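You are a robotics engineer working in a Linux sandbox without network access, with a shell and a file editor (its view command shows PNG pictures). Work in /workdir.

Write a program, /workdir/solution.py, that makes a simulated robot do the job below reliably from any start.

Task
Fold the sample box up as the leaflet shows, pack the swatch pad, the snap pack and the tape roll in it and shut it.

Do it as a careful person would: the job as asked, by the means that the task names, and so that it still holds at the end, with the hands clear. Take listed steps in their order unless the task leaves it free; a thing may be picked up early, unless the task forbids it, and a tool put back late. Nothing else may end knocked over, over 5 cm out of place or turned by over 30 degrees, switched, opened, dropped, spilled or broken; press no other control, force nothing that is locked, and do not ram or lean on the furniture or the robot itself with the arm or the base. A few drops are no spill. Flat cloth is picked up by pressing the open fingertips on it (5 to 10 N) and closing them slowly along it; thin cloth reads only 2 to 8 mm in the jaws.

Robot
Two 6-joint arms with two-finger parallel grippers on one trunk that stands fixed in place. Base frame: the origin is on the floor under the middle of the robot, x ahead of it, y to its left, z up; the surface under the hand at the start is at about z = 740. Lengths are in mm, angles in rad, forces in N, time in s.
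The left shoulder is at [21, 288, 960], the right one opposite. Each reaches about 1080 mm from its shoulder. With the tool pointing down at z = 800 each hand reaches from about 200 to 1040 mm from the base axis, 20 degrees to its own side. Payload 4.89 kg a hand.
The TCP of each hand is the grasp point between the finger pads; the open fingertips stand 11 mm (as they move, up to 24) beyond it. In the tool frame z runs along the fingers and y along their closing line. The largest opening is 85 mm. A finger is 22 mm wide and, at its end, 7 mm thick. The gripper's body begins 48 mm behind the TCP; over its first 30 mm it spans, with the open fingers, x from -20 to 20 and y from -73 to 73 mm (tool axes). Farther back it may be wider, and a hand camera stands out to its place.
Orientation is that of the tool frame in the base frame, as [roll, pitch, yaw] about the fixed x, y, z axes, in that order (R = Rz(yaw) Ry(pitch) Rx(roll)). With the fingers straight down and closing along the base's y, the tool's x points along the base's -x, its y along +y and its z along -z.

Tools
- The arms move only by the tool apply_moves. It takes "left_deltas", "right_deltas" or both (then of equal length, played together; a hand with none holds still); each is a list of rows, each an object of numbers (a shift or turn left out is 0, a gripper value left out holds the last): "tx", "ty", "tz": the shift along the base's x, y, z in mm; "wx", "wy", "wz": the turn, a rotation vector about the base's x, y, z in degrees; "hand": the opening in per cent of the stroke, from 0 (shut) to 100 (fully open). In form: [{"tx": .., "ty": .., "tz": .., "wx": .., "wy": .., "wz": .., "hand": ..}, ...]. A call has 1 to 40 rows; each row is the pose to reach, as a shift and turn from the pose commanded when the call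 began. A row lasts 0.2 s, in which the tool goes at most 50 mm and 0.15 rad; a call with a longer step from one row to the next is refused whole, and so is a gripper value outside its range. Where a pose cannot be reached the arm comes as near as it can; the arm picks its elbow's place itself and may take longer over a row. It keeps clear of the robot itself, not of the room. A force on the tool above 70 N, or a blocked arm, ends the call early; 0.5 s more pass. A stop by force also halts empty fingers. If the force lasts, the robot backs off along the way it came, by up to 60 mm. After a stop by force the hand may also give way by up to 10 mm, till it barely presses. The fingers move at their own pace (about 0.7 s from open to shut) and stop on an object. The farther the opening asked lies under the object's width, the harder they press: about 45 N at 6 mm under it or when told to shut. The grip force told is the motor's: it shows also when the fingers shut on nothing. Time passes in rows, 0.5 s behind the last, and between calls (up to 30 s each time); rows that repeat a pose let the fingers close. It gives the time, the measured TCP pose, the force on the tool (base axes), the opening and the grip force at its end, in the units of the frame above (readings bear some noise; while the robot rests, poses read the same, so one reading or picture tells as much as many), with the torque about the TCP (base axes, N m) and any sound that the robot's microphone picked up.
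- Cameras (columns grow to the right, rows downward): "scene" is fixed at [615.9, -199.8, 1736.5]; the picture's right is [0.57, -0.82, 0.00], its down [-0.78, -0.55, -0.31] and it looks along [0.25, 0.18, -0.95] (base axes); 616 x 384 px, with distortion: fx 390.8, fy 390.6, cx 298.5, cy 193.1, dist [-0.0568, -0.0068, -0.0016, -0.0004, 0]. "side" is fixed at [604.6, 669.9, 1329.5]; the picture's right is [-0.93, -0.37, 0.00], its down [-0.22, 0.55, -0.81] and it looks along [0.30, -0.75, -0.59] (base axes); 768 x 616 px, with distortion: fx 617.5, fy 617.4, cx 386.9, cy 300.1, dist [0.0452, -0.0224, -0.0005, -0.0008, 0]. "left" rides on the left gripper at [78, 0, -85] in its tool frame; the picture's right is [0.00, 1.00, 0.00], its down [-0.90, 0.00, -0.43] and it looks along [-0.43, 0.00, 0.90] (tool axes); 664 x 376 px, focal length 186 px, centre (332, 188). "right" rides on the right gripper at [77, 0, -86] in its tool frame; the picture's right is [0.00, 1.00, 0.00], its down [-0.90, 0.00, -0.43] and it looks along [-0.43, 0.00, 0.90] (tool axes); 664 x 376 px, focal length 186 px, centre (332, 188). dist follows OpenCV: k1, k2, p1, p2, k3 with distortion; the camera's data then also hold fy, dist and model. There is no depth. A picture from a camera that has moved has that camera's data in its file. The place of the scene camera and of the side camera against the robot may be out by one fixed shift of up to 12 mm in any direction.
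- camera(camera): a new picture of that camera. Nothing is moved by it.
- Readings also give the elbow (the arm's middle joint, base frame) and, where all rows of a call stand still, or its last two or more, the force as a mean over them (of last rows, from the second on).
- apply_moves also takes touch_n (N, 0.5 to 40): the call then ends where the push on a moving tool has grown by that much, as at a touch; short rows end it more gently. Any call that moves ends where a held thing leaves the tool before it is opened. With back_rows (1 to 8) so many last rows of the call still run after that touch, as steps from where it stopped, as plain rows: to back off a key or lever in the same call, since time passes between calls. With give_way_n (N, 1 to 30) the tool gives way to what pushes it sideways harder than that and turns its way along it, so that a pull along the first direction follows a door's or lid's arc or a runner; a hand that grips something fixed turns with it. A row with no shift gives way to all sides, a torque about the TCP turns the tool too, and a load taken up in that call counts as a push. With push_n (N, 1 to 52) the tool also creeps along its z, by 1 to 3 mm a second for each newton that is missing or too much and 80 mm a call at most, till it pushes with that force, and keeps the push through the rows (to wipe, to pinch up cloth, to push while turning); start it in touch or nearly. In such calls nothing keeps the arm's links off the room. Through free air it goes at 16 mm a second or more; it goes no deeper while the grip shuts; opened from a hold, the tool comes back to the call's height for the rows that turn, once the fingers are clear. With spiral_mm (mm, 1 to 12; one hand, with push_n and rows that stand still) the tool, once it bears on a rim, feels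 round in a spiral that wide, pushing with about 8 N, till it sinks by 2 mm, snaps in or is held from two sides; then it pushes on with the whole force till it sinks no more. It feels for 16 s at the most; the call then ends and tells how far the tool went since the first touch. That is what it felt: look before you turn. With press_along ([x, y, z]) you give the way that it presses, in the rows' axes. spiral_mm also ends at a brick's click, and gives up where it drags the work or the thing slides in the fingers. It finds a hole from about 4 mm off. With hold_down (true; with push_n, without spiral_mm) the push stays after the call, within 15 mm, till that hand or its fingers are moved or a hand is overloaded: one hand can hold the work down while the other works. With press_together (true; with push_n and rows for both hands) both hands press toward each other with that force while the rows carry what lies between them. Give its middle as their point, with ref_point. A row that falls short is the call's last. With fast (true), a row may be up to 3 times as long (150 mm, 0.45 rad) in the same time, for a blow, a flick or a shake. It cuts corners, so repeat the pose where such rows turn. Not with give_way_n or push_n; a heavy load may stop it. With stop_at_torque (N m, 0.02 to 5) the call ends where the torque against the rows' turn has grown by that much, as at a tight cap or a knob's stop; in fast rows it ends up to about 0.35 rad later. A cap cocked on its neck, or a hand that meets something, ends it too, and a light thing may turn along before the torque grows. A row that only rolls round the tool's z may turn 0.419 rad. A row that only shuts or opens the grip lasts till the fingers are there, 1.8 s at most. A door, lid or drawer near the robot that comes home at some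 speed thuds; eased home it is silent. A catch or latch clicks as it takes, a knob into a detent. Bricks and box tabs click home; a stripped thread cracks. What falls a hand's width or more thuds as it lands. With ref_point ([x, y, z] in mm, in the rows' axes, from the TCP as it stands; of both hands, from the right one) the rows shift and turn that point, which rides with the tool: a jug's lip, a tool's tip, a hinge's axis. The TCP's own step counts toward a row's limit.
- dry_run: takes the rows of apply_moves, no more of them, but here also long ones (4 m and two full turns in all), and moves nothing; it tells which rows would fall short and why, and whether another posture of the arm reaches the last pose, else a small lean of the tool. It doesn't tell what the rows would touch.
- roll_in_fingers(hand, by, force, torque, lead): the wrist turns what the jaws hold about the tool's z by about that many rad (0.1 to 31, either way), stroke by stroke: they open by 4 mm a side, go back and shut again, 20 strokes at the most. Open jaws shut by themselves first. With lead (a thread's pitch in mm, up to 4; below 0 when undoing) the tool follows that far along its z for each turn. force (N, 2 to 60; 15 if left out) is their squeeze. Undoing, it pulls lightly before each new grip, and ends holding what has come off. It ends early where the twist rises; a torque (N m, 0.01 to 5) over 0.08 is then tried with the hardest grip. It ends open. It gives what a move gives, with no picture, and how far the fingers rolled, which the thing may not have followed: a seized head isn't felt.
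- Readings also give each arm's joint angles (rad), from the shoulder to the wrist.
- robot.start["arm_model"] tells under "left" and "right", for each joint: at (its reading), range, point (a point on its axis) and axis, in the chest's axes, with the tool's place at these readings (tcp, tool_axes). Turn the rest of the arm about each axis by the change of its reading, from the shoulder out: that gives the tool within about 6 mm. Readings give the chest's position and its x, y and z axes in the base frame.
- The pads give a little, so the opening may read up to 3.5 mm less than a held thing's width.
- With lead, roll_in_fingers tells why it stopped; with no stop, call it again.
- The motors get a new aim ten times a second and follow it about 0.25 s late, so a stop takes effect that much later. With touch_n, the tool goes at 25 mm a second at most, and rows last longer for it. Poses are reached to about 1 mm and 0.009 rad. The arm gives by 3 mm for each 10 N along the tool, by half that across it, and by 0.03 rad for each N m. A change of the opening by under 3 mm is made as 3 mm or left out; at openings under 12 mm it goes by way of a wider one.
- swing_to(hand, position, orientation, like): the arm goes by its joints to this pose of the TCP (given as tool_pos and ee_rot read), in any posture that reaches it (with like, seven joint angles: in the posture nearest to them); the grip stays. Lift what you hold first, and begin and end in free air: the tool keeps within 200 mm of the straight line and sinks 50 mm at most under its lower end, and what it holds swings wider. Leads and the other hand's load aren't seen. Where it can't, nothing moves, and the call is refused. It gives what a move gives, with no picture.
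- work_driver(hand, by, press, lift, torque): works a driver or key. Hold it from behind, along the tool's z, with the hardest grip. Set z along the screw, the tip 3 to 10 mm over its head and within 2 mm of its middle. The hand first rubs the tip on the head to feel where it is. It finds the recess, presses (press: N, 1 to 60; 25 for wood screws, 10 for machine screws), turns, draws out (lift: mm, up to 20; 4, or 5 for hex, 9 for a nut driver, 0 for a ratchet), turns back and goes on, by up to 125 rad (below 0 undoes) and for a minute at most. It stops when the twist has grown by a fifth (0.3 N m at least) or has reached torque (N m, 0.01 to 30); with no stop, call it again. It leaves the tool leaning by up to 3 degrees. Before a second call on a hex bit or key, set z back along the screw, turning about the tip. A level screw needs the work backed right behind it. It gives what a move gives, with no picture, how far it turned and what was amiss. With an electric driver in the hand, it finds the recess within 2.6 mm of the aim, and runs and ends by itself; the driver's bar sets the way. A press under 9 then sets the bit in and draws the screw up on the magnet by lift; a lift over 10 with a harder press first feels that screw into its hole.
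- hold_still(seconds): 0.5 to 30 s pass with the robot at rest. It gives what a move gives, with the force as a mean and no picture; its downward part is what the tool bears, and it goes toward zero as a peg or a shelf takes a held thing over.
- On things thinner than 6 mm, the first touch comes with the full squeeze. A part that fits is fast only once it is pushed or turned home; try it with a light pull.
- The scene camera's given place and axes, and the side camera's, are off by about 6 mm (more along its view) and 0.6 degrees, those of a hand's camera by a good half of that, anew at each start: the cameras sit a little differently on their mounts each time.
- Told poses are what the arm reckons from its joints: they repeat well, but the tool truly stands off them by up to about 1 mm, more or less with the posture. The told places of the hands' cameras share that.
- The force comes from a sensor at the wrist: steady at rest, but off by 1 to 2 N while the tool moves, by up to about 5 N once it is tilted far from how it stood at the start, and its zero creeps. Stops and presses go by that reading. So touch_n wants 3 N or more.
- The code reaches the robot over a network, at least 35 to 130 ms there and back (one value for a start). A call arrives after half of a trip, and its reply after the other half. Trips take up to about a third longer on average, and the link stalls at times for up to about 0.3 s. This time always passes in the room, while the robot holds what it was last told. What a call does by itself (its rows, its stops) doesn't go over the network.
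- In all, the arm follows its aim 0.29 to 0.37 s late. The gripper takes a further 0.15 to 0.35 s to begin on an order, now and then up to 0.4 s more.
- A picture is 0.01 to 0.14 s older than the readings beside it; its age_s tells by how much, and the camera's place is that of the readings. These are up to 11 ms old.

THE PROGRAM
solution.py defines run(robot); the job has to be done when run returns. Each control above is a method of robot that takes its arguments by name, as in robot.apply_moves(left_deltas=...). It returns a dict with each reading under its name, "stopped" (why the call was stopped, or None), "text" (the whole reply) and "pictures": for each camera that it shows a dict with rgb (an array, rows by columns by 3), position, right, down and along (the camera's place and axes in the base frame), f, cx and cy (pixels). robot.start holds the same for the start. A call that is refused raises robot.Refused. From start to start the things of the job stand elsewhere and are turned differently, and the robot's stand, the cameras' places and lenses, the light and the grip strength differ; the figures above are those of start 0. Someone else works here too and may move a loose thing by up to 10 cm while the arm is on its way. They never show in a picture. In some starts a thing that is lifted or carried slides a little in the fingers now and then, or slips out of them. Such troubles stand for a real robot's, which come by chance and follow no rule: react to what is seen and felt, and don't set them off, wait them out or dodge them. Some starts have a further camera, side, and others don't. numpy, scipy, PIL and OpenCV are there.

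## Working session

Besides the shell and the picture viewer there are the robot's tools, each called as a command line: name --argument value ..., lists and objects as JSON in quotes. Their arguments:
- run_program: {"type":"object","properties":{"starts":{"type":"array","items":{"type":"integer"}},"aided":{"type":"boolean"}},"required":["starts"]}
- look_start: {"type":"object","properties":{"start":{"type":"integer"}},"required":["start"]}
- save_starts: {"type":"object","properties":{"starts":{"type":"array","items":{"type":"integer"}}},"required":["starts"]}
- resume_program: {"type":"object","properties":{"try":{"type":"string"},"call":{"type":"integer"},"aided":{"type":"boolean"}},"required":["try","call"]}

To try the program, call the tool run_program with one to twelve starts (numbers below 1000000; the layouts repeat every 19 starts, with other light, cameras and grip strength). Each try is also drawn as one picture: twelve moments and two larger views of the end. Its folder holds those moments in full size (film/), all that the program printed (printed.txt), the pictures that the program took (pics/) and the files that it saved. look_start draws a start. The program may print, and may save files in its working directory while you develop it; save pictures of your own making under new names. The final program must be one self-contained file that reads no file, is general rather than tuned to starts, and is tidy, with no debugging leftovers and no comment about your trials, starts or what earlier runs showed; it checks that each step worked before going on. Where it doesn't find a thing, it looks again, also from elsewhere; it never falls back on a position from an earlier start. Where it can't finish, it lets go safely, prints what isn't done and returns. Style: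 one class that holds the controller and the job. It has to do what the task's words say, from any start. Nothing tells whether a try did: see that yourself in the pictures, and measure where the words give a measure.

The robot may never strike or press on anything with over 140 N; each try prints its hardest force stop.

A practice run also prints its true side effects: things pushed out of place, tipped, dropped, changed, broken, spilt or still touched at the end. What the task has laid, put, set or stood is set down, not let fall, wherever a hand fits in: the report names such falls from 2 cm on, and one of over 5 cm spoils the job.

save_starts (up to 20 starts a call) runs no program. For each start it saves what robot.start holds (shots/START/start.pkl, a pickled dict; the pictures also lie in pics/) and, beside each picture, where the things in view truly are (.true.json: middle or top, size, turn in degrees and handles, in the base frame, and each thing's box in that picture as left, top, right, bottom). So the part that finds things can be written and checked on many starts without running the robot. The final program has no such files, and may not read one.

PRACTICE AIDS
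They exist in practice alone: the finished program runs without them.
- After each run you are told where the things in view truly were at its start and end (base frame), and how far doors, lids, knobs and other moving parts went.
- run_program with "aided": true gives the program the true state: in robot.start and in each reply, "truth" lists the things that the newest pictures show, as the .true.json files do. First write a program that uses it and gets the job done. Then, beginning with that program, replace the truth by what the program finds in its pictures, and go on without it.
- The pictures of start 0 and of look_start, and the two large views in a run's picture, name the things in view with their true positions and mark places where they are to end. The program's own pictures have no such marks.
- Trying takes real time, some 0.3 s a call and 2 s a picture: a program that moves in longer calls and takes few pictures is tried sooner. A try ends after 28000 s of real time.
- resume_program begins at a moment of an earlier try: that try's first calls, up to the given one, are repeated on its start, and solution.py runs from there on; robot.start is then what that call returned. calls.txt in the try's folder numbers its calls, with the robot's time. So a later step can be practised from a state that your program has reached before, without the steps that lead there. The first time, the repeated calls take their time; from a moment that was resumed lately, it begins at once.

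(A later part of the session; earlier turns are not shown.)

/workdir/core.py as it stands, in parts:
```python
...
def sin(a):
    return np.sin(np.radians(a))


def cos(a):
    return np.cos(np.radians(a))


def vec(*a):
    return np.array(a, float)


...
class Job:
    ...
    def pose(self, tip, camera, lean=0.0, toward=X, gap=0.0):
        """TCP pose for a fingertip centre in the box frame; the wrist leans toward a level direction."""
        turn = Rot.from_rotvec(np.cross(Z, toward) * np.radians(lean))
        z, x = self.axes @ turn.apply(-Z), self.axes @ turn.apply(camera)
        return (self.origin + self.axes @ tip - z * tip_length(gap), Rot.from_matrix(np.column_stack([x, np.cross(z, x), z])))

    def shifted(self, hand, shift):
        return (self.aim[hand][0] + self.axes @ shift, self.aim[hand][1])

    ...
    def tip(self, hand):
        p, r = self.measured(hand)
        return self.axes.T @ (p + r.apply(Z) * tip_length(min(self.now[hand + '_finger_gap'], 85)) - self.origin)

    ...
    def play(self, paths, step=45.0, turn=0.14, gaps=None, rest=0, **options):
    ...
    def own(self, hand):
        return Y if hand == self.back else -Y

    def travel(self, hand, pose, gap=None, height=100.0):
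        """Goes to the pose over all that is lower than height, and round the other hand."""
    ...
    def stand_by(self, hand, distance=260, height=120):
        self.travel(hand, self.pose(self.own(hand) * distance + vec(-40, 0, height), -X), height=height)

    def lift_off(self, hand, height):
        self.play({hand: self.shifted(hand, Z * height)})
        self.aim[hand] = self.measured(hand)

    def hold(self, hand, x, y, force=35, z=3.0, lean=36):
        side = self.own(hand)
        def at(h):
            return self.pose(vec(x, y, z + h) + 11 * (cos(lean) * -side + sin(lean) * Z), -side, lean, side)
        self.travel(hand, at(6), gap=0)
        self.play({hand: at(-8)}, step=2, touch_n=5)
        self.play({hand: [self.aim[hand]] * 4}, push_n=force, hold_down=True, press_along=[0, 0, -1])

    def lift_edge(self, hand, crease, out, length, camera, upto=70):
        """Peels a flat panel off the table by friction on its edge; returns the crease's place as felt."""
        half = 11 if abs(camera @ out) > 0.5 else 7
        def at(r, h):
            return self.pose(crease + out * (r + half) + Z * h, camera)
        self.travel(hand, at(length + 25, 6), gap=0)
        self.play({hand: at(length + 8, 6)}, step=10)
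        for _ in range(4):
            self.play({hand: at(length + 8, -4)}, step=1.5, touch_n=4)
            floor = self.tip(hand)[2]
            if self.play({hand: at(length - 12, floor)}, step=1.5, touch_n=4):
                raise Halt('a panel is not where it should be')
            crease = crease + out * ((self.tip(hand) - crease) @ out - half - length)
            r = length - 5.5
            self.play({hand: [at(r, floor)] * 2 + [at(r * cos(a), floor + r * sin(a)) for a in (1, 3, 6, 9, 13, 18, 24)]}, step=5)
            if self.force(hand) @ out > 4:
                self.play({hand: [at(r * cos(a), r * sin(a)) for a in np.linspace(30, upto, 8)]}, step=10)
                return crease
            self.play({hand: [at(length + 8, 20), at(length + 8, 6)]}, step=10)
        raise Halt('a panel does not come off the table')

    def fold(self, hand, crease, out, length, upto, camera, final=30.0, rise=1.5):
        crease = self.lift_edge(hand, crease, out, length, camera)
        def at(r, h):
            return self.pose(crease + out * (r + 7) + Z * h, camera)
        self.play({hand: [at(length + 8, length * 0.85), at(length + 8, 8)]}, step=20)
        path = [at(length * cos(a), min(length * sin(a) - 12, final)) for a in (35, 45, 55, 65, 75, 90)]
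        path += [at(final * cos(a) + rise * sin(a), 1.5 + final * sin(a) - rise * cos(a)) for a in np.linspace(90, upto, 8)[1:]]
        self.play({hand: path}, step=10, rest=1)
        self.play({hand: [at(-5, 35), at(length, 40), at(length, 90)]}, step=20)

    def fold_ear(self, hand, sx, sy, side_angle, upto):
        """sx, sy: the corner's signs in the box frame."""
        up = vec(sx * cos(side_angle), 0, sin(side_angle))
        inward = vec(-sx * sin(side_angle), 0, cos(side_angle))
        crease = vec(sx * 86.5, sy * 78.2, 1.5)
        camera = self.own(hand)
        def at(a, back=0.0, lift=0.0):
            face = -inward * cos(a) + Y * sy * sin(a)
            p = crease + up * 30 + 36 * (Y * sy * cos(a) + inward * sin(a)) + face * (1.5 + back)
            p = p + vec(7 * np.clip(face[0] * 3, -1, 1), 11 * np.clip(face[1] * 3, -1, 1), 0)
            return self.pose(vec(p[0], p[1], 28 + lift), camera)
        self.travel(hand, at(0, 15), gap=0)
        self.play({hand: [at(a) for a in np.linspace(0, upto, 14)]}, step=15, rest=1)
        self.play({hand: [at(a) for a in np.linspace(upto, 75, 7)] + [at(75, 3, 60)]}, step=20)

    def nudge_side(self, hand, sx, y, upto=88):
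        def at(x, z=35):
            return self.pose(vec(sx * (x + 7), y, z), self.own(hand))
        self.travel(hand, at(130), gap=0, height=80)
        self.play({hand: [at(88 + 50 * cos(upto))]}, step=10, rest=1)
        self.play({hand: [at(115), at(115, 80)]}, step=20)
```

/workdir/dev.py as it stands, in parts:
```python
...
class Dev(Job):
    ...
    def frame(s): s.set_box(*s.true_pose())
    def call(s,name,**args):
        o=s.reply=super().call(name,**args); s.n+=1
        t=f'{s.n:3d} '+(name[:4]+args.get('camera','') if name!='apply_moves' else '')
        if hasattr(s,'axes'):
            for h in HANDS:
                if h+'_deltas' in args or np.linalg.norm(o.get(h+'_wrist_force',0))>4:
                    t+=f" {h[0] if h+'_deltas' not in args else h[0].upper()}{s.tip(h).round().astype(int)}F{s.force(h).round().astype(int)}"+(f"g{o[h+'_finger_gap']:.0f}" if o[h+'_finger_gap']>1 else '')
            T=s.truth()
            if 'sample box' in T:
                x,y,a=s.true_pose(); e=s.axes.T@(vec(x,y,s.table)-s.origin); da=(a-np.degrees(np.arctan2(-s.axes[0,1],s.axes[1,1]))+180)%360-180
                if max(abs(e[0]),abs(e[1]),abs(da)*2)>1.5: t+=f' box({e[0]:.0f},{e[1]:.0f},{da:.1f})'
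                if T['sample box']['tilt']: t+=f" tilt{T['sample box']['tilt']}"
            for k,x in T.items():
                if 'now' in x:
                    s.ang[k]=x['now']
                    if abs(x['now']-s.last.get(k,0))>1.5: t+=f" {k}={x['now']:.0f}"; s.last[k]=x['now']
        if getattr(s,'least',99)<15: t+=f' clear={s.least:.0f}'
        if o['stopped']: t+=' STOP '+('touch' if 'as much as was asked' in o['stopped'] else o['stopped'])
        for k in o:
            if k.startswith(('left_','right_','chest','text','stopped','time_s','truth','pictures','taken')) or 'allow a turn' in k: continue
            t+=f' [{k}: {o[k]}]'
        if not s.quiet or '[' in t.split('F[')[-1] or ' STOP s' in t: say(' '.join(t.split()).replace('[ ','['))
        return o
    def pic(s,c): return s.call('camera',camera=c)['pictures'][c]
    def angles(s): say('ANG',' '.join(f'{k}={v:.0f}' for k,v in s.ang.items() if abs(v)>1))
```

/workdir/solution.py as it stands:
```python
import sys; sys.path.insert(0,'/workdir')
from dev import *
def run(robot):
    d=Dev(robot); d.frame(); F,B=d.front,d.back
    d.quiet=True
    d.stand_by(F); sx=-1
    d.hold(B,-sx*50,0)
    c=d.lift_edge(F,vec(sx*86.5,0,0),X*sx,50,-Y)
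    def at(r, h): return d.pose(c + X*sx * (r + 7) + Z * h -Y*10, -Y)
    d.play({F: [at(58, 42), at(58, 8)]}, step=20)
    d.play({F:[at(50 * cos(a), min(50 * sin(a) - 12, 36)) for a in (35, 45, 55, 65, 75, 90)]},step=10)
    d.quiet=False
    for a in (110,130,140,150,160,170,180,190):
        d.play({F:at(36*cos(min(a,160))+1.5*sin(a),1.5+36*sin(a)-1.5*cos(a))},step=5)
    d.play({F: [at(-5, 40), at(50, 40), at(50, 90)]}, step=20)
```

run_program --starts '[5]' --aided true

```text
start 5: the program crashed; ended at 46 s after 24 calls; force stops 0; side effects: trim box is still touched; picture: runs/018_start5/film.png
truly, at the start (base frame, mm): sample box middle [711.0, -153.0, 741.0], turned 1.0 degrees; swatch pad middle [892.0, 331.0, 749.0], turned 13.0 degrees; sample box inside top [710.0, -151.0, 743.0], turned 1.0 degrees; snap pack middle [946.0, -335.0, 749.0], turned -39.0 degrees; tape roll middle [912.0, -209.0, 750.0], turned 45.0 degrees; sample box inner wall middle [713.0, -317.0, 741.0], turned to -0.0 degrees (shut 90.0, open 0.0); sample box left front ear middle [600.0, -262.0, 741.0], turned to -0.0 degrees (shut 90.0, open 0.0); sample box wall top middle [712.0, -289.0, 741.0], turned to -0.0 degrees (shut 90.0, open 0.0); sample box front wall middle [712.0, -260.0, 741.0], turned to -0.0 degrees (shut 90.0, open 0.0); sample box lid flap middle [706.0, 154.0, 741.0], turned to 0.0 degrees (shut 90.0, open 0.0); sample box lid middle [707.0, 57.0, 741.0], turned to 0.0 degrees (shut 90.0, open 0.0); sample box left lid wing middle [606.0, 58.0, 741.0], turned to 0.0 degrees (shut 90.0, open 0.0); sample box left side middle [598.0, -154.0, 741.0], turned to 0.0 degrees (shut 90.0, open 0.0); sample box right front ear middle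 [824.0, -258.0, 741.0], turned to -0.0 degrees (shut 90.0, open 0.0); sample box right lid wing middle [809.0, 61.0, 741.0], turned to 0.0 degrees (shut 90.0, open 0.0); sample box back wall middle [709.0, -45.0, 741.0], turned to -0.0 degrees (shut 90.0, open 0.0)
truly, at the end (base frame, mm): sample box middle [712.0, -153.0, 741.0], turned 1.0 degrees; swatch pad middle [892.0, 331.0, 749.0], turned 13.0 degrees; sample box inside top [712.0, -151.0, 743.0], turned 1.0 degrees; snap pack middle [946.0, -335.0, 749.0], turned -39.0 degrees; tape roll middle [912.0, -209.0, 750.0], turned 45.0 degrees; sample box right side middle [824.0, -152.0, 741.0], turned to 0.0 degrees (shut 90.0, open 0.0); sample box left side middle [600.0, -154.0, 742.0], turned to 0.0 degrees (shut 90.0, open 0.0); sample box back wall middle [711.0, -45.0, 741.0], turned to 0.0 degrees (shut 90.0, open 0.0); sample box right back ear middle [823.0, -45.0, 741.0], turned to 0.0 degrees (shut 90.0, open 0.0); sample box front wall middle [713.0, -260.0, 742.0], turned to 0.0 degrees (shut 90.0, open 0.0); sample box left front ear middle [601.0, -261.0, 742.0], turned to -0.0 degrees (shut 90.0, open 0.0); sample box left back ear middle [599.0, -47.0, 741.0], turned to 0.0 degrees (shut 90.0, open 0.0); sample box right front ear middle [825.0, -259.0, 742.0], turned to -0.0 degrees (shut 90.0, open 0.0); sample box wall top middle [713.0, -289.0, 742.0], turned to -0.0 degrees (shut 90.0, open 0.0); sample box inner wall middle [714.0, -317.0, 742.0], turned to -0.0 degrees (shut 90.0, open 0.0); sample box lid middle [710.0, 57.0, 742.0], turned to -0.0 degrees (shut 90.0, open 0.0)
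truly, parts that move: sample box inner wall turns from 90 (shut) to 0 (open) degrees: -0 at the start, -0 to -0 on the way, -0 at the end; sample box left front ear turns from 90 (shut) to 0 (open) degrees: -0 at the start, -0 to -0 on the way, -0 at the end; sample box wall top turns from 90 (shut) to 0 (open) degrees: -0 at the start, -0 to -0 on the way, -0 at the end; sample box front wall turns from 90 (shut) to 0 (open) degrees: -0 at the start, -0 to -0 on the way, 0 at the end; sample box lid flap turns from 90 (shut) to 0 (open) degrees: 0 at the start, 0 to 0 on the way, 0 at the end; sample box lid turns from 90 (shut) to 0 (open) degrees: 0 at the start, 0 to 0 on the way, -0 at the end; sample box left lid wing turns from 90 (shut) to 0 (open) degrees: 0 at the start, 0 to 0 on the way, 0 at the end; sample box left side turns from 90 (shut) to 0 (open) degrees: 0 at the start, 0 to 0 on the way, 0 at the end
Traceback (most recent call last):
  File "solution.py", line 8, in run
    c=d.lift_edge(F,vec(sx*86.5,0,0),X*sx,50,-Y)
  File "/workdir/core.py", line 245, in lift_edge
    raise Halt('a panel does not come off the table')
core.Halt: a panel does not come off the table
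```

```bash
cd /workdir && ./L | sed 's/ l\[[^]]*\]F\[[^]]*\]//'
```

```text
/workdir/runs/018_start5
  File "solution.py", line 8, in run
    c=d.lift_edge(F,vec(sx*86.5,0,0),X*sx,50,-Y)
  File "/workdir/core.py", line 245, in lift_edge
    raise Halt('a panel does not come off the table')
core.Halt: a panel does not come off the tablecat: /workdir/runs/018_start5/log.txt: No such file or directory
```

```bash
cd /workdir && python3 - <<'E'
s=open('dev.py').read()
s=s.replace("        if not s.quiet or","        open('full.txt','a').write(' '.join(t.split()).replace('[ ','[')+'\\n')\n        if not s.quiet or")
s=s.replace("{s.tip(h).round().astype(int)}","{s.tip(h).round(1) if getattr(s,'fine',0) else s.tip(h).round().astype(int)}")
open('dev.py','w').write(s)
E
sed -i 's/d.quiet=True/d.fine=1/' solution.py
```

```text
(no output)
```

run_program --starts '[5]' --aided true

```text
start 5: the program crashed; ended at 46 s after 24 calls; force stops 0; side effects: trim box is still touched; picture: runs/019_start5/film.png
truly, at the start (base frame, mm): sample box middle [711.0, -153.0, 741.0], turned 1.0 degrees; swatch pad middle [892.0, 331.0, 749.0], turned 13.0 degrees; sample box inside top [710.0, -151.0, 743.0], turned 1.0 degrees; snap pack middle [946.0, -335.0, 749.0], turned -39.0 degrees; tape roll middle [912.0, -209.0, 750.0], turned 45.0 degrees; sample box inner wall middle [713.0, -317.0, 741.0], turned to -0.0 degrees (shut 90.0, open 0.0); sample box left front ear middle [600.0, -262.0, 741.0], turned to -0.0 degrees (shut 90.0, open 0.0); sample box wall top middle [712.0, -289.0, 741.0], turned to -0.0 degrees (shut 90.0, open 0.0); sample box front wall middle [712.0, -260.0, 741.0], turned to -0.0 degrees (shut 90.0, open 0.0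); sample box lid flap middle [706.0, 154.0, 741.0], turned to 0.0 degrees (shut 90.0, open 0.0); sample box lid middle [707.0, 57.0, 741.0], turned to 0.0 degrees (shut 90.0, open 0.0); sample box left lid wing middle [606.0, 58.0, 741.0], turned to 0.0 degrees (shut 90.0, open 0.0); sample box left side middle [598.0, -154.0, 741.0], turned to 0.0 degrees (shut 90.0, open 0.0); sample box right front ear middle [824.0, -258.0, 741.0], turned to -0.0 degrees (shut 90.0, open 0.0); sample box right lid wing middle [809.0, 61.0, 741.0], turned to 0.0 degrees (shut 90.0, open 0.0); sample box back wall middle [709.0, -45.0, 741.0], turned to -0.0 degrees (shut 90.0, open 0.0)
truly, at the end (base frame, mm): sample box middle [712.0, -153.0, 741.0], turned 1.0 degrees; swatch pad middle [892.0, 331.0, 749.0], turned 13.0 degrees; sample box inside top [712.0, -151.0, 743.0], turned 1.0 degrees; snap pack middle [946.0, -335.0, 749.0], turned -39.0 degrees; tape roll middle [912.0, -209.0, 750.0], turned 45.0 degrees; sample box right side middle [824.0, -152.0, 741.0], turned to 0.0 degrees (shut 90.0, open 0.0); sample box left side middle [600.0, -154.0, 742.0], turned to 0.0 degrees (shut 90.0, open 0.0); sample box back wall middle [711.0, -45.0, 741.0], turned to 0.0 degrees (shut 90.0, open 0.0); sample box right back ear middle [823.0, -45.0, 741.0], turned to 0.0 degrees (shut 90.0, open 0.0); sample box front wall middle [713.0, -260.0, 742.0], turned to 0.0 degrees (shut 90.0, open 0.0); sample box left front ear middle [601.0, -261.0, 742.0], turned to -0.0 degrees (shut 90.0, open 0.0); sample box left back ear middle [599.0, -47.0, 741.0], turned to 0.0 degrees (shut 90.0, open 0.0); sample box right front ear middle [825.0, -259.0, 742.0], turned to 0.0 degrees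 (shut 90.0, open 0.0); sample box wall top middle [713.0, -289.0, 742.0], turned to -0.0 degrees (shut 90.0, open 0.0); sample box inner wall middle [714.0, -317.0, 742.0], turned to -0.0 degrees (shut 90.0, open 0.0); sample box lid middle [710.0, 57.0, 742.0], turned to -0.0 degrees (shut 90.0, open 0.0)
truly, parts that move: sample box inner wall turns from 90 (shut) to 0 (open) degrees: -0 at the start, -0 to -0 on the way, -0 at the end; sample box left front ear turns from 90 (shut) to 0 (open) degrees: -0 at the start, -0 to -0 on the way, -0 at the end; sample box wall top turns from 90 (shut) to 0 (open) degrees: -0 at the start, -0 to -0 on the way, -0 at the end; sample box front wall turns from 90 (shut) to 0 (open) degrees: -0 at the start, -0 to -0 on the way, 0 at the end; sample box lid flap turns from 90 (shut) to 0 (open) degrees: 0 at the start, 0 to 0 on the way, 0 at the end; sample box lid turns from 90 (shut) to 0 (open) degrees: 0 at the start, 0 to 0 on the way, -0 at the end; sample box left lid wing turns from 90 (shut) to 0 (open) degrees: 0 at the start, 0 to 0 on the way, 0 at the end; sample box left side turns from 90 (shut) to 0 (open) degrees: 0 at the start, 0 to 0 on the way, 0 at the end
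Traceback (most recent call last):
  File "solution.py", line 8, in run
    c=d.lift_edge(F,vec(sx*86.5,0,0),X*sx,50,-Y)
  File "/workdir/core.py", line 245, in lift_edge
    raise Halt('a panel does not come off the table')
core.Halt: a panel does not come off the table
```

```bash
cd /workdir && ./L | head -18
```

```text
/workdir/runs/019_start5
1 R[-40.6 -259.7 132.9]F[-1 0 0]g85
2 L[49.9 -9.1 104.4]F[-2 2 0]
3 L[50. -9.3 15.4]F[-2 1 1]
4 L[50.5 -9.3 9.4]F[-1 2 1] STOP touch
5 L[50.1 -9.1 8.9]F[-10 4 32]
6 l[50.2 -9.2 9. ]F[-10 4 35] R[-170.3 0.5 100.5]F[0 0 0]
7 l[50.3 -9.2 8.9]F[-9 4 34] R[-169.2 0.3 6.6]F[0 0 1]
8 l[50.4 -9.2 8.9]F[-9 4 34] R[-152. 0.2 6.1]F[-1 0 0]
9 l[50.5 -9.3 9. ]F[-9 4 34] R[-152.1 0.2 -0.1]F[-1 0 2] STOP touch
10 l[50.5 -9.3 9. ]F[-8 4 34] R[-151.1 0.4 0. ]F[1 0 1] STOP touch
11 l[50.6 -9.4 9. ]F[-8 4 34] R[-142.2 -0.1 17.7]F[0 0 0]
12 l[50.8 -9.5 9. ]F[-8 3 34] R[-159.4 -0.3 5.8]F[-1 0 0]
13 l[50.9 -9.5 9. ]F[-8 3 34] R[-159.5 -0.1 -0.3]F[-1 0 2] STOP touch
14 l[50.9 -9.5 9. ]F[-7 3 34] R[-157.1 0.1 -0.2]F[0 0 1] STOP touch
15 l[51. -9.5 9. ]F[-8 3 34] R[-147.8 -0.2 17.7]F[0 0 0]
16 l[51. -9.5 9. ]F[-7 3 34] R[-165.2 0.5 5.7]F[0 0 0]
17 l[51.1 -9.6 9. ]F[-7 3 34] R[-165.1 -0. 0. ]F[-1 -1 2] STOP touch
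```

```bash
cd /workdir && python3 - <<'E'
s=open('core.py').read()
s=s.replace('''            if self.play({hand: at(length - 12, floor)}, step=1.5, touch_n=4):
                raise''','''            if not self.feel(hand, at(length - 12, floor + 1.0)):
                raise''')
s=s.replace("[at(r, floor)] * 2 + [","[at(length, floor), at(r, floor), at(r, floor)] + [")
s=s.replace('''    def lift_edge(''','''    def feel(self, hand, pose, force=5):
        """Creeps toward the pose; tells whether the hand met something twice at the same place."""
        last = None
        while not self.play({hand: pose}, step=1.5, touch_n=force):
            if last is not None and np.linalg.norm(self.aim[hand][0] - last) < 1.2:
                return True
            last = self.aim[hand][0]
        return False

    def lift_edge(''')
open('core.py','w').write(s)
E
```

```text
(no output)
```

run_program --starts '[5]' --aided true

```text
start 5: the program ran to its end; ended at 43 s after 24 calls; force stops 0; side effects: trim box is still touched; picture: runs/020_start5/film.png
truly, at the start (base frame, mm): sample box middle [711.0, -153.0, 741.0], turned 1.0 degrees; swatch pad middle [892.0, 331.0, 749.0], turned 13.0 degrees; sample box inside top [710.0, -151.0, 743.0], turned 1.0 degrees; snap pack middle [946.0, -335.0, 749.0], turned -39.0 degrees; tape roll middle [912.0, -209.0, 750.0], turned 45.0 degrees; sample box inner wall middle [713.0, -317.0, 741.0], turned to -0.0 degrees (shut 90.0, open 0.0); sample box left front ear middle [600.0, -262.0, 741.0], turned to -0.0 degrees (shut 90.0, open 0.0); sample box wall top middle [712.0, -289.0, 741.0], turned to -0.0 degrees (shut 90.0, open 0.0); sample box front wall middle [712.0, -260.0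, 741.0], turned to -0.0 degrees (shut 90.0, open 0.0); sample box lid flap middle [706.0, 154.0, 741.0], turned to 0.0 degrees (shut 90.0, open 0.0); sample box lid middle [707.0, 57.0, 741.0], turned to 0.0 degrees (shut 90.0, open 0.0); sample box left lid wing middle [606.0, 58.0, 741.0], turned to 0.0 degrees (shut 90.0, open 0.0); sample box left side middle [598.0, -154.0, 741.0], turned to 0.0 degrees (shut 90.0, open 0.0); sample box right front ear middle [824.0, -258.0, 741.0], turned to -0.0 degrees (shut 90.0, open 0.0); sample box right lid wing middle [809.0, 61.0, 741.0], turned to 0.0 degrees (shut 90.0, open 0.0); sample box back wall middle [709.0, -45.0, 741.0], turned to -0.0 degrees (shut 90.0, open 0.0)
truly, at the end (base frame, mm): sample box middle [714.0, -153.0, 741.0], turned 1.0 degrees; swatch pad middle [892.0, 331.0, 749.0], turned 13.0 degrees; sample box inside top [714.0, -151.0, 743.0], turned 1.0 degrees; snap pack middle [946.0, -335.0, 749.0], turned -39.0 degrees; tape roll middle [912.0, -209.0, 750.0], turned 45.0 degrees; sample box right side middle [827.0, -152.0, 742.0], turned to 0.0 degrees (shut 90.0, open 0.0); sample box left side middle [628.0, -154.0, 767.0], turned to 89.2 degrees (shut 90.0, open 0.0); sample box back wall middle [713.0, -46.0, 741.0], turned to 0.0 degrees (shut 90.0, open 0.0); sample box right back ear middle [825.0, -45.0, 742.0], turned to 0.0 degrees (shut 90.0, open 0.0); sample box front wall middle [716.0, -260.0, 742.0], turned to 0.0 degrees (shut 90.0, open 0.0); sample box right front ear middle [828.0, -259.0, 742.0], turned to 0.0 degrees (shut 90.0, open 0.0); sample box left front ear middle [611.0, -256.0, 767.0], turned to -38.4 degrees (shut 90.0, open 0.0); sample box left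 back ear middle [608.0, -54.0, 767.0], turned to -38.4 degrees (shut 90.0, open 0.0); sample box wall top middle [716.0, -289.0, 742.0], turned to -0.0 degrees (shut 90.0, open 0.0); sample box inner wall middle [717.0, -318.0, 742.0], turned to -0.0 degrees (shut 90.0, open 0.0); sample box lid middle [712.0, 56.0, 742.0], turned to -0.0 degrees (shut 90.0, open 0.0)
truly, parts that move: sample box inner wall turns from 90 (shut) to 0 (open) degrees: -0 at the start, -0 to -0 on the way, -0 at the end; sample box left front ear turns from 90 (shut) to 0 (open) degrees: -0 at the start, -78.9 to -0 on the way, -38.4 at the end; sample box wall top turns from 90 (shut) to 0 (open) degrees: -0 at the start, -0 to -0 on the way, -0 at the end; sample box front wall turns from 90 (shut) to 0 (open) degrees: -0 at the start, -0 to -0 on the way, 0 at the end; sample box lid flap turns from 90 (shut) to 0 (open) degrees: 0 at the start, 0 to 0 on the way, 0 at the end; sample box lid turns from 90 (shut) to 0 (open) degrees: 0 at the start, 0 to 0 on the way, -0 at the end; sample box left lid wing turns from 90 (shut) to 0 (open) degrees: 0 at the start, 0 to 0 on the way, 0 at the end; sample box left side turns from 90 (shut) to 0 (open) degrees: 0 at the start, 0 to 161.5 on the way, 89.2 at the end
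```

```bash
cd /workdir && ./L | sed 's/ l\[[^]]*\]F\[[^]]*\]//' | tail -n +10
```

```text
9 R[-151.5 0.4 0. ]F[0 1 2] STOP touch
10 R[-143.1 0.3 0.1]F[-3 0 0] STOP touch
11 R[-142.6 0.2 -0.1]F[-3 -1 0] STOP touch
12 R[-136.6 -0.4 17. ]F[-10 0 -1] box(3,-1,-0.1) Ls=20
13 R[-109.6 -0.2 45.7]F[-9 0 10] box(4,-1,-0.1) Ls=66
14 R[-150.6 -10.8 8.4]F[0 0 1] box(4,-1,-0.1) Ls=30
15 R[-92.7 -10.2 36.5]F[-3 1 1] box(4,-1,-0.1) Ls=96
16 R[-82.5 -10.7 35.2]F[-4 0 -1] box(4,-1,-0.1) Ls=109
17 R[-71. -10.4 30.2]F[-3 -1 2] box(4,-1,-0.1) Ls=125
18 R[-65.7 -10.5 26.2]F[-4 0 2] box(4,-1,-0.1) Ls=134
19 R[-63.4 -10.6 23.8]F[-7 -2 7] box(4,-1,-0.1) Ls=139 Lfe=-8 Lbe=-8
20 R[-60.6 -10.5 20.5]F[-9 0 14] box(4,-1,-0.1) Ls=145 Lfe=-21 Lbe=-21 clear=15
21 R[-58.5 -10.6 18. ]F[-9 -2 21] box(4,-1,-0.1) Ls=149 Lfe=-36 Lbe=-36 clear=12
22 R[-56. -10.4 12.8]F[-3 -2 21] box(4,-1,-0.2) Ls=160 Lfe=-74 Lbe=-74 clear=10
23 R[-56. -10.7 11.7]F[-6 -2 34] box(4,-1,-0.2) Lfe=-79 Lbe=-79 clear=9
24 R[-142.5 -10. 89.8]F[0 0 0] box(4,-1,-0.2) Ls=89 Lfe=-38 Lbe=-38 clear=13
```

```bash
cd /workdir && python3 - <<'E'
s=open('core.py').read()
a=s.index("    def fold_ear"); b=s.index("    def nudge_side")
s=s[:a]+'''    def fold_ear(self, hand, sx, sy, squeeze=6):
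        """One finger sweeps the ear round while the other backs the side; then both pinch the crease."""
        gap = 48
        def at(a, z=24.0):
            inward, ahead = 33 * sin(a) - 1.5 * cos(a), 33 * cos(a) + 1.5 * sin(a)
            inward -= 3.5 + 3.5 * np.clip(3 * cos(a), -1, 1) + gap / 2
            ahead += 11 * np.clip(3 * sin(min(a, 150)), -1, 1)
            return self.pose(vec(sx * (86.5 - inward), sy * (78.2 + ahead), z), self.own(hand), gap=gap)
        def astride(z, inward=3.0):
            return self.pose(vec(sx * (86.5 - inward), sy * 52, z), self.own(hand))
        self.travel(hand, at(-70), gap=gap)
        self.play({hand: [at(a) for a in np.linspace(-70, 125, 16)] + [astride(24)]}, step=10)
        self.play({}, gaps={hand: squeeze}, rest=3)
        self.play({}, gaps={hand: 30})
        self.play({hand: astride(100)}, step=15)

'''+s[b:]
open('core.py','w').write(s)
E
cat > solution.py <<'E'
import sys; sys.path.insert(0,'/workdir')
from dev import *
def run(robot):
    d=Dev(robot); d.frame(); F,B=d.front,d.back
    d.fold_ear(F,-1,-1,6)
    d.quiet=True
    d.stand_by(F); sx=1
    d.lift_off(B,70); d.frame()
    d.hold(B,-sx*50,0)
    c=d.lift_edge(F,vec(sx*86.5,0,0),X*sx,50,-Y)
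    def at(r, h): return d.pose(c + X*sx * (r + 7) + Z * h -Y*10, -Y)
    d.play({F: [at(58, 42), at(58, 8)]}, step=20)
    d.play({F:[at(50 * cos(a), min(50 * sin(a) - 12, 36)) for a in (35, 45, 55, 65, 75, 90)]},step=10)
    d.quiet=False
    d.play({F:[at(36*cos(min(a,160))+1.5*sin(a),1.5+36*sin(a)-1.5*cos(a)) for a in (110,130,140,150,160,170)]},step=5)
    d.play({F: [at(-5, 40), at(50, 40), at(50, 90)]}, step=20)
    d.frame()
    d.fold_ear(F,1,-1,6)
E
```

```text
(no output)
```

resume_program --try "020_start5" --call 24 --aided true

```text
start 5: the program ran to its end; ended at 109 s after 34 calls; force stops 0; side effects: trim box is still touched; trim box left side is still touched; picture: runs/021_start5/film.png
truly, at the start (base frame, mm): sample box middle [711.0, -153.0, 741.0], turned 1.0 degrees; swatch pad middle [892.0, 331.0, 749.0], turned 13.0 degrees; sample box inside top [710.0, -151.0, 743.0], turned 1.0 degrees; snap pack middle [946.0, -335.0, 749.0], turned -39.0 degrees; tape roll middle [912.0, -209.0, 750.0], turned 45.0 degrees; sample box inner wall middle [713.0, -317.0, 741.0], turned to -0.0 degrees (shut 90.0, open 0.0); sample box left front ear middle [600.0, -262.0, 741.0], turned to -0.0 degrees (shut 90.0, open 0.0); sample box wall top middle [712.0, -289.0, 741.0], turned to -0.0 degrees (shut 90.0, open 0.0); sample box front wall middle [712.0, -260.0, 741.0], turned to -0.0 degrees (shut 90.0, open 0.0); sample box lid flap middle [706.0, 154.0, 741.0], turned to 0.0 degrees (shut 90.0, open 0.0); sample box lid middle [707.0, 57.0, 741.0], turned to 0.0 degrees (shut 90.0, open 0.0); sample box left lid wing middle [606.0, 58.0, 741.0], turned to 0.0 degrees (shut 90.0, open 0.0); sample box left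 side middle [598.0, -154.0, 741.0], turned to 0.0 degrees (shut 90.0, open 0.0); sample box right front ear middle [824.0, -258.0, 741.0], turned to -0.0 degrees (shut 90.0, open 0.0); sample box right lid wing middle [809.0, 61.0, 741.0], turned to 0.0 degrees (shut 90.0, open 0.0); sample box back wall middle [709.0, -45.0, 741.0], turned to -0.0 degrees (shut 90.0, open 0.0)
truly, at the end (base frame, mm): sample box middle [715.0, -148.0, 741.0], turned -2.0 degrees; swatch pad middle [892.0, 331.0, 749.0], turned 13.0 degrees; sample box inside top [715.0, -146.0, 743.0], turned -2.0 degrees; snap pack middle [946.0, -335.0, 749.0], turned -39.0 degrees; tape roll middle [912.0, -209.0, 750.0], turned 45.0 degrees; sample box left side middle [625.0, -144.0, 767.0], turned to 82.2 degrees (shut 90.0, open 0.0); sample box right front ear middle [776.0, -227.0, 774.0], turned to 92.7 degrees (shut 90.0, open 0.0); sample box right side middle [808.0, -152.0, 766.0], turned to 75.5 degrees (shut 90.0, open 0.0); sample box left back ear middle [611.0, -43.0, 764.0], turned to -38.3 degrees (shut 90.0, open 0.0); sample box back wall middle [719.0, -41.0, 741.0], turned to 0.0 degrees (shut 90.0, open 0.0); sample box left front ear middle [623.0, -252.0, 767.0], turned to 4.7 degrees (shut 90.0, open 0.0); sample box front wall middle [711.0, -255.0, 741.0], turned to -0.0 degrees (shut 90.0, open 0.0); sample box wall top middle [709.0, -284.0, 742.0], turned to 0.3 degrees (shut 90.0, open 0.0); sample box right back ear middle [816.0, -46.0, 765.0], turned to -9.7 degrees (shut 90.0, open 0.0); sample box inner wall middle [708.0, -312.0, 742.0], turned to 0.7 degrees (shut 90.0, open 0.0); sample box lid middle [723.0, 61.0, 742.0], turned to -0.0 degrees (shut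 90.0, open 0.0)
truly, parts that move: sample box inner wall turns from 90 (shut) to 0 (open) degrees: -0 at the start, -0 to 0.7 on the way, 0.7 at the end; sample box left front ear turns from 90 (shut) to 0 (open) degrees: -0 at the start, -78.9 to 4.7 on the way, 4.7 at the end; sample box wall top turns from 90 (shut) to 0 (open) degrees: -0 at the start, -0 to 0.3 on the way, 0.3 at the end; sample box front wall turns from 90 (shut) to 0 (open) degrees: -0 at the start, -0 to 0.1 on the way, -0 at the end; sample box lid flap turns from 90 (shut) to 0 (open) degrees: 0 at the start, 0 to 0 on the way, 0 at the end; sample box lid turns from 90 (shut) to 0 (open) degrees: 0 at the start, 0 to 0 on the way, -0 at the end; sample box left lid wing turns from 90 (shut) to 0 (open) degrees: 0 at the start, 0 to 0 on the way, 0 at the end; sample box left side turns from 90 (shut) to 0 (open) degrees: 0 at the start, 0 to 161.5 on the way, 82.2 at the end
```

```bash
cd /workdir && ./L | sed 's/ l\[[^]]*\]F\[[^]]*\]//'
```

```text
/workdir/runs/021_start5
1 R[-146 -11 100]F[0 0 0] Ls=89 Lfe=-38 Lbe=-38
2 R[-149 -77 103]F[0 0 0]g48
3 R[-149 -77 24]F[0 0 1]g48
4 R[-83 -52 29]F[0 0 -1]g58 box(3,7,-2.7) Lfe=5 Ls=85
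5 R[-83 -52 24]F[-2 -1 -1]g6 box(3,7,-2.7) Ls=96
6 R[-83 -52 25]F[0 0 0]g30 box(3,7,-2.7) Ls=90
7 R[-83 -52 100]F[0 0 0]g30 box(3,7,-2.7)
26 R[62 -10 21]F[2 -2 21] Rs=146 Rfe=-25 Rbe=-25 clear=11
27 R[142 -10 90]F[0 0 0] Rs=75 Rfe=-10 Rbe=-10
28 R[142 -9 100]F[0 0 0]
29 R[149 -77 103]F[0 0 0]g48
30 R[149 -77 24]F[0 0 1]g48
31 R[83 -52 27]F[0 -1 0]g48 Rfe=139
32 R[84 -52 24]F[1 0 1]g8 Rfe=172 Rs=90
33 R[83 -52 24]F[0 -1 -1]g30 Rfe=150 Rs=78
34 R[83 -52 101]F[0 0 0]g30 Rfe=93 Rs=76
```

```bash
cd /workdir
python3 - <<'E'
s=open('core.py').read()
a=s.index("    def fold(self"); b=s.index("    def fold_ear")
s=s[:a]+'''    def fold(self, hand, crease, out, length, upto, camera, final=30.0):
        crease = self.lift_edge(hand, crease, out, length, camera)
        def at(r, h):
            return self.pose(crease + out * (r + 7) + Z * h, camera)
        self.play({hand: [at(length + 8, length * 0.85), at(length + 8, 8)]}, step=20)
        path = [at(length * cos(a), min(length * sin(a) - 12, final)) for a in (35, 45, 55, 65, 75, 90)]
        path += [at(final * cos(min(a, 160)) + 1.5 * sin(a), 1.5 + final * sin(a) - 1.5 * cos(a)) for a in np.linspace(90, upto, 8)[1:]]
        self.play({hand: path}, step=6, rest=1)
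        self.play({hand: [at(-5, 40), at(length, 40), at(length, 90)]}, step=20)

'''+s[b:]
s=s.replace("at(-70), gap=gap","at(-45), gap=gap").replace("np.linspace(-70, 125, 16)","np.linspace(-45, 125, 16)").replace("def at(a, z=24.0):","def at(a, z=18.0):")
open('core.py','w').write(s)
E
cat > solution.py <<'E'
import sys; sys.path.insert(0,'/workdir')
from dev import *
def run(robot):
    d=Dev(robot); d.frame(); F,B=d.front,d.back
    d.quiet=True
    d.stand_by(F)
    for sx in (-1,1):
        d.hold(B,-sx*45,0)
        d.fold(F,vec(sx*86.5,-8,0),X*sx,50,165,-Y,final=36)
        d.stand_by(F)
        d.lift_off(B,70); d.frame()
    d.angles()
    d.hold(B,0,55,force=30)
    for sx in (1,-1):
        d.fold_ear(F,sx,-1,10); d.frame()
    d.angles()
    c=d.lift_edge(F,vec(0,-134,0),-Y,52.5,-X)
    def at(r,h): return d.pose(c+vec(0,-r-7,h),-X)
    d.quiet=False
    d.play({F:[at(60,45),at(60,8),at(43,15),at(30,27),at(14,28),at(0,26)]},step=8,rest=1)
    d.play({F:[at(60,26),at(60,80)]},step=20); d.frame()
    def at(y,z,lean,g): return d.pose(vec(0,y+g/2*cos(lean),z+g/2*sin(lean)),-X,lean,-Y,g)
    d.travel(F,at(-200,20,55,85),gap=85,height=130)
    d.play({F:[at(-150,13,55,85)]},step=10)
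    for y,z in ((-135,22),(-115,24),(-100,33),(-90,37),(-83,39)): d.play({F:at(y,z,58,85)},step=6)
    for g in (70,56,42): d.play({F:at(-83,39,58,g)},gaps={F:g},step=3)
    for l in (45,30,15): d.play({F:at(-83,39,l,42)},turn=.07)
    d.pic(B)
    d.play({F:at(-83,39,15,32)},gaps={F:32},step=3)
    d.play({F:at(-83,39,0,32)},turn=.07)
    for z in (32,24,16): d.play({F:at(-83,z,0,32)},step=4)
    d.pic(B)
    for g in (22,14): d.play({F:at(-83,16,0,g)},gaps={F:g},step=2)
    d.play({F:at(-78,16,0,0)},gaps={F:0},step=2,rest=3)
    d.play({},gaps={F:40}); d.pic(B); d.angles()
E
```

```text
(no output)
```

run_program --starts '[5]' --aided true

```text
start 5: the program ran to its end; ended at 175 s after 93 calls; force stops 0; side effects: trim box is still touched; picture: runs/022_start5/film.png
truly, at the start (base frame, mm): sample box middle [711.0, -153.0, 741.0], turned 1.0 degrees; swatch pad middle [892.0, 331.0, 749.0], turned 13.0 degrees; sample box inside top [710.0, -151.0, 743.0], turned 1.0 degrees; snap pack middle [946.0, -335.0, 749.0], turned -39.0 degrees; tape roll middle [912.0, -209.0, 750.0], turned 45.0 degrees; sample box inner wall middle [713.0, -317.0, 741.0], turned to -0.0 degrees (shut 90.0, open 0.0); sample box left front ear middle [600.0, -262.0, 741.0], turned to -0.0 degrees (shut 90.0, open 0.0); sample box wall top middle [712.0, -289.0, 741.0], turned to -0.0 degrees (shut 90.0, open 0.0); sample box front wall middle [712.0, -260.0, 741.0], turned to -0.0 degrees (shut 90.0, open 0.0); sample box lid flap middle [706.0, 154.0, 741.0], turned to 0.0 degrees (shut 90.0, open 0.0); sample box lid middle [707.0, 57.0, 741.0], turned to 0.0 degrees (shut 90.0, open 0.0); sample box left lid wing middle [606.0, 58.0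, 741.0], turned to 0.0 degrees (shut 90.0, open 0.0); sample box left side middle [598.0, -154.0, 741.0], turned to 0.0 degrees (shut 90.0, open 0.0); sample box right front ear middle [824.0, -258.0, 741.0], turned to -0.0 degrees (shut 90.0, open 0.0); sample box right lid wing middle [809.0, 61.0, 741.0], turned to 0.0 degrees (shut 90.0, open 0.0); sample box back wall middle [709.0, -45.0, 741.0], turned to -0.0 degrees (shut 90.0, open 0.0)
truly, at the end (base frame, mm): sample box middle [714.0, -152.0, 741.0], turned 0.0 degrees; swatch pad middle [892.0, 331.0, 749.0], turned 13.0 degrees; sample box inside top [714.0, -150.0, 743.0], turned 0.0 degrees; snap pack middle [946.0, -335.0, 749.0], turned -39.0 degrees; tape roll middle [912.0, -209.0, 750.0], turned 45.0 degrees; sample box front wall middle [714.0, -259.0, 741.0], turned to -0.0 degrees (shut 90.0, open 0.0); sample box back wall middle [714.0, -45.0, 741.0], turned to 0.0 degrees (shut 90.0, open 0.0); sample box right front ear middle [779.0, -230.0, 774.0], turned to 91.0 degrees (shut 90.0, open 0.0); sample box left front ear middle [649.0, -229.0, 774.0], turned to 93.2 degrees (shut 90.0, open 0.0); sample box inner wall middle [715.0, -297.0, 767.0], turned to 71.0 degrees (shut 90.0, open 0.0); sample box wall top middle [715.0, -288.0, 742.0], turned to 7.2 degrees (shut 90.0, open 0.0); sample box right back ear middle [811.0, -45.0, 765.0], turned to -7.9 degrees (shut 90.0, open 0.0); sample box left back ear middle [616.0, -46.0, 765.0], turned to -9.2 degrees (shut 90.0, open 0.0); sample box right side middle [807.0, -152.0, 766.0], turned to 75.0 degrees (shut 90.0, open 0.0); sample box left side middle [621.0, -152.0, 766.0], turned to 74.6 degrees (shut 90.0, open 0.0); sample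 box lid middle [714.0, 57.0, 741.0], turned to -0.0 degrees (shut 90.0, open 0.0)
truly, parts that move: sample box inner wall turns from 90 (shut) to 0 (open) degrees: -0 at the start, -0 to 130 on the way, 71 at the end; sample box left front ear turns from 90 (shut) to 0 (open) degrees: -0 at the start, -26.7 to 172 on the way, 93.2 at the end; sample box wall top turns from 90 (shut) to 0 (open) degrees: -0 at the start, -0 to 18.9 on the way, 7.2 at the end; sample box front wall turns from 90 (shut) to 0 (open) degrees: -0 at the start, -0 to 8 on the way, -0 at the end; sample box lid flap turns from 90 (shut) to 0 (open) degrees: 0 at the start, 0 to 0 on the way, 0 at the end; sample box lid turns from 90 (shut) to 0 (open) degrees: 0 at the start, 0 to 0 on the way, -0 at the end; sample box left lid wing turns from 90 (shut) to 0 (open) degrees: 0 at the start, 0 to 0 on the way, 0 at the end; sample box left side turns from 90 (shut) to 0 (open) degrees: 0 at the start, 0 to 146.6 on the way, 74.6 at the end
```

```bash
cd /workdir && ./L | sed 's/ l\[[^]]*\]F\[[^]]*\]//'
```

```text
/workdir/runs/022_start5
ANG Lfe=-9 Rfe=-8 Ls=75 Rs=75 Rbe=-8 Lbe=-9
ANG Lfe=93 Rfe=91 Ls=75 Rs=75 Rbe=-8 Lbe=-9
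65 R[0 -141 27]F[1 -4 2] IW=86 WT=19 FW=4
66 R[0 -201 80]F[0 0 0] IW=42 WT=7 FW=1
67 R[0 -201 130]F[0 0 0]
68 R[0 -175 149]F[-1 -1 0]g85
69 R[-1 -175 55]F[0 -1 0]g85
70 R[0 -125 48]F[0 -2 0]g85
71 R[0 -115 59]F[-2 -8 1]g86 IW=69 WT=13 FW=8
72 R[1 -94 61]F[-1 -6 2]g85 IW=122 FW=2 WT=19
73 R[0 -78 69]F[0 -4 1]g85 IW=130 WT=16
74 R[0 -68 74]F[-1 -4 1]g85
75 R[0 -60 76]F[-1 -1 3]g85 IW=125 FW=-0 WT=13
76 R[1 -64 70]F[0 0 4]g70 IW=102 WT=8
77 R[0 -68 65]F[-2 0 6]g56
78 R[0 -71 58]F[-2 0 8]g42
79 R[0 -68 55]F[0 -2 1]g42 IW=88
80 R[0 -64 50]F[0 -1 0]g42 IW=71
81 R[0 -63 45]F[0 0 0]g42
82 cameleft
83 R[1 -67 43]F[0 0 0]g32
84 R[0 -66 39]F[0 0 0]g32
85 R[0 -66 32]F[0 0 0]g32
86 R[0 -66 25]F[0 0 0]g32
87 R[0 -66 16]F[0 0 0]g32
88 cameleft
89 R[0 -72 16]F[0 0 0]g22
90 R[0 -75 16]F[0 0 0]g14
91 R[0 -77 16]F[1 0 0]
92 R[0 -78 18]F[0 0 0]g40
93 cameleft
ANG IW=71 WT=7 Lfe=93 Rfe=91 Ls=75 Rs=75 Rbe=-8 Lbe=-9
```

```bash
cd /workdir && grep -n "" runs/022_start5/full.txt | sed 's/ l\[[^]]*\]F\[[^]]*\]//' | sed -n 55,64p | cut -d: -f2-; sed -i 's/def lift_edge(self, hand, crease, out, length, camera, upto=70):/def lift_edge(self, hand, crease, out, length, camera, upto=70, preload=5.5):/; s/r = length - 5.5/r = length - preload/' core.py
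cat > solution.py <<'E'
import sys; sys.path.insert(0,'/workdir')
from dev import *
def run(robot):
    d=Dev(robot); d.frame(); F,B=d.front,d.back
    c=d.lift_edge(F,vec(0,-139.3,0),-Y,47.2,-X,upto=55,preload=9)
    def at(r,h): return d.pose(c+vec(0,-r-7,h),-X)
    d.play({F:[at(55,35),at(55,6),at(39,14),at(27,26),at(12,28),at(0,28)]+[at(30*cos(a)+1.5*sin(a),1.5+30*sin(a)-1.5*cos(a)) for a in (110,130,150,160)]},step=8,rest=1)
    d.play({F:[at(-5,35),at(40,35),at(40,80)]},step=20); d.frame()
    d.quiet=True
    d.lift_edge(F,vec(0,-81.5,0),-Y,59.3,-Y,upto=70); d.angles()
    d.play({F:[d.shifted(F,vec(0,-50,0))]},step=10); d.frame()
    def at(y,z,lean,g): return d.pose(vec(0,y+g/2*cos(lean),z+g/2*sin(lean)),-X,lean,-Y,g)
    d.travel(F,at(-180,20,45,85),gap=85,height=130); d.angles()
    d.quiet=False
    d.play({F:[at(-135,14,45,85)]},step=10)
    for y,z in ((-118,18),(-102,35),(-90,41),(-83,42)): d.play({F:at(y,z,45,85)},step=6)
    for g in (70,56,42): d.play({F:at(-83,42,45,g)},gaps={F:g},step=3)
    for l in (30,15): d.play({F:at(-83,42,l,42)},turn=.07)
    d.pic(B)
    d.play({F:at(-83,42,15,30)},gaps={F:30},step=3)
    d.play({F:at(-83,42,0,30)},turn=.07)
    for z in (32,24): d.play({F:at(-83,z,0,30)},step=4)
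    d.pic(B)
    for g in (22,14): d.play({F:at(-83,18,0,g)},gaps={F:g},step=2)
    d.play({F:at(-78,16,0,0)},gaps={F:0},step=2,rest=3)
    d.play({},gaps={F:40}); d.pic(B); d.angles()
E
```

```text
55 R[-84 -53 22]F[0 0 0]g31 Lfe=150 Ls=78
56 R[-84 -52 100]F[0 0 0]g30 Lfe=93 Ls=75
57 R[0 -219 99]F[0 0 0]
58 R[0 -218 4]F[0 0 0]
59 R[0 -202 5]F[0 0 0]
60 R[-1 -201 0]F[1 0 2] STOP touch
61 R[0 -194 0]F[-1 -3 0] STOP touch
62 R[0 -194 0]F[1 -3 0] STOP touch
63 R[0 -188 20]F[0 -13 2] IW=11 WT=11
64 R[0 -159 48]F[-2 -7 9] IW=54 WT=17
```

resume_program --try "022_start5" --call 56 --aided true

```text
start 5: the program crashed; ended at 191 s after 39 calls; force stops 0; side effects: trim box is still touched; trim box front is still touched; trim box inner is still touched; picture: runs/023_start5/film.png
truly, at the start (base frame, mm): sample box middle [711.0, -153.0, 741.0], turned 1.0 degrees; swatch pad middle [892.0, 331.0, 749.0], turned 13.0 degrees; sample box inside top [710.0, -151.0, 743.0], turned 1.0 degrees; snap pack middle [946.0, -335.0, 749.0], turned -39.0 degrees; tape roll middle [912.0, -209.0, 750.0], turned 45.0 degrees; sample box inner wall middle [713.0, -317.0, 741.0], turned to -0.0 degrees (shut 90.0, open 0.0); sample box left front ear middle [600.0, -262.0, 741.0], turned to -0.0 degrees (shut 90.0, open 0.0); sample box wall top middle [712.0, -289.0, 741.0], turned to -0.0 degrees (shut 90.0, open 0.0); sample box front wall middle [712.0, -260.0, 741.0], turned to -0.0 degrees (shut 90.0, open 0.0); sample box lid flap middle [706.0, 154.0, 741.0], turned to 0.0 degrees (shut 90.0, open 0.0); sample box lid middle [707.0, 57.0, 741.0], turned to 0.0 degrees (shut 90.0, open 0.0); sample box left lid wing middle [606.0, 58.0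, 741.0], turned to 0.0 degrees (shut 90.0, open 0.0); sample box left side middle [598.0, -154.0, 741.0], turned to 0.0 degrees (shut 90.0, open 0.0); sample box right front ear middle [824.0, -258.0, 741.0], turned to -0.0 degrees (shut 90.0, open 0.0); sample box right lid wing middle [809.0, 61.0, 741.0], turned to 0.0 degrees (shut 90.0, open 0.0); sample box back wall middle [709.0, -45.0, 741.0], turned to -0.0 degrees (shut 90.0, open 0.0)
truly, at the end (base frame, mm): sample box middle [715.0, -151.0, 741.0], turned 1.0 degrees; swatch pad middle [892.0, 331.0, 749.0], turned 13.0 degrees; sample box inside top [715.0, -150.0, 743.0], turned 1.0 degrees; snap pack middle [946.0, -335.0, 749.0], turned -39.0 degrees; tape roll middle [912.0, -209.0, 750.0], turned 45.0 degrees; sample box wall top middle [716.0, -232.0, 796.0], turned to 13.2 degrees (shut 90.0, open 0.0); sample box inner wall middle [716.0, -212.0, 783.0], turned to 116.8 degrees (shut 90.0, open 0.0); sample box front wall middle [716.0, -233.0, 767.0], turned to 90.5 degrees (shut 90.0, open 0.0); sample box back wall middle [714.0, -44.0, 741.0], turned to 0.0 degrees (shut 90.0, open 0.0); sample box right front ear middle [776.0, -229.0, 770.0], turned to 90.6 degrees (shut 90.0, open 0.0); sample box left front ear middle [656.0, -230.0, 770.0], turned to 90.6 degrees (shut 90.0, open 0.0); sample box right back ear middle [807.0, -44.0, 766.0], turned to -7.9 degrees (shut 90.0, open 0.0); sample box left back ear middle [620.0, -46.0, 766.0], turned to -9.2 degrees (shut 90.0, open 0.0); sample box right side middle [804.0, -150.0, 767.0], turned to 84.0 degrees (shut 90.0, open 0.0); sample box left side middle [626.0, -152.0, 767.0], turned to 84.0 degrees (shut 90.0, open 0.0);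 sample box lid middle [713.0, 58.0, 741.0], turned to -0.0 degrees (shut 90.0, open 0.0)
truly, parts that move: sample box inner wall turns from 90 (shut) to 0 (open) degrees: -0 at the start, -0 to 146.3 on the way, 116.8 at the end; sample box left front ear turns from 90 (shut) to 0 (open) degrees: -0 at the start, -26.7 to 172 on the way, 90.6 at the end; sample box wall top turns from 90 (shut) to 0 (open) degrees: -0 at the start, -0.2 to 13.4 on the way, 13.2 at the end; sample box front wall turns from 90 (shut) to 0 (open) degrees: -0 at the start, -0.1 to 92 on the way, 90.5 at the end; sample box lid flap turns from 90 (shut) to 0 (open) degrees: 0 at the start, 0 to 0 on the way, 0 at the end; sample box lid turns from 90 (shut) to 0 (open) degrees: 0 at the start, 0 to 0 on the way, -0 at the end; sample box left lid wing turns from 90 (shut) to 0 (open) degrees: 0 at the start, 0 to 0 on the way, 0 at the end; sample box left side turns from 90 (shut) to 0 (open) degrees: 0 at the start, 0 to 146.6 on the way, 84 at the end
Traceback (most recent call last):
  File "solution.py", line 22, in run
    for z in (32,24): d.play({F:at(-83,z,0,30)},step=4)
                      ~~~~~~^^^^^^^^^^^^^^^^^^^^^^^^^^^
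  File "/workdir/core.py", line 180, in play
    raise Halt('a move ended early')
core.Halt: a move ended early
```

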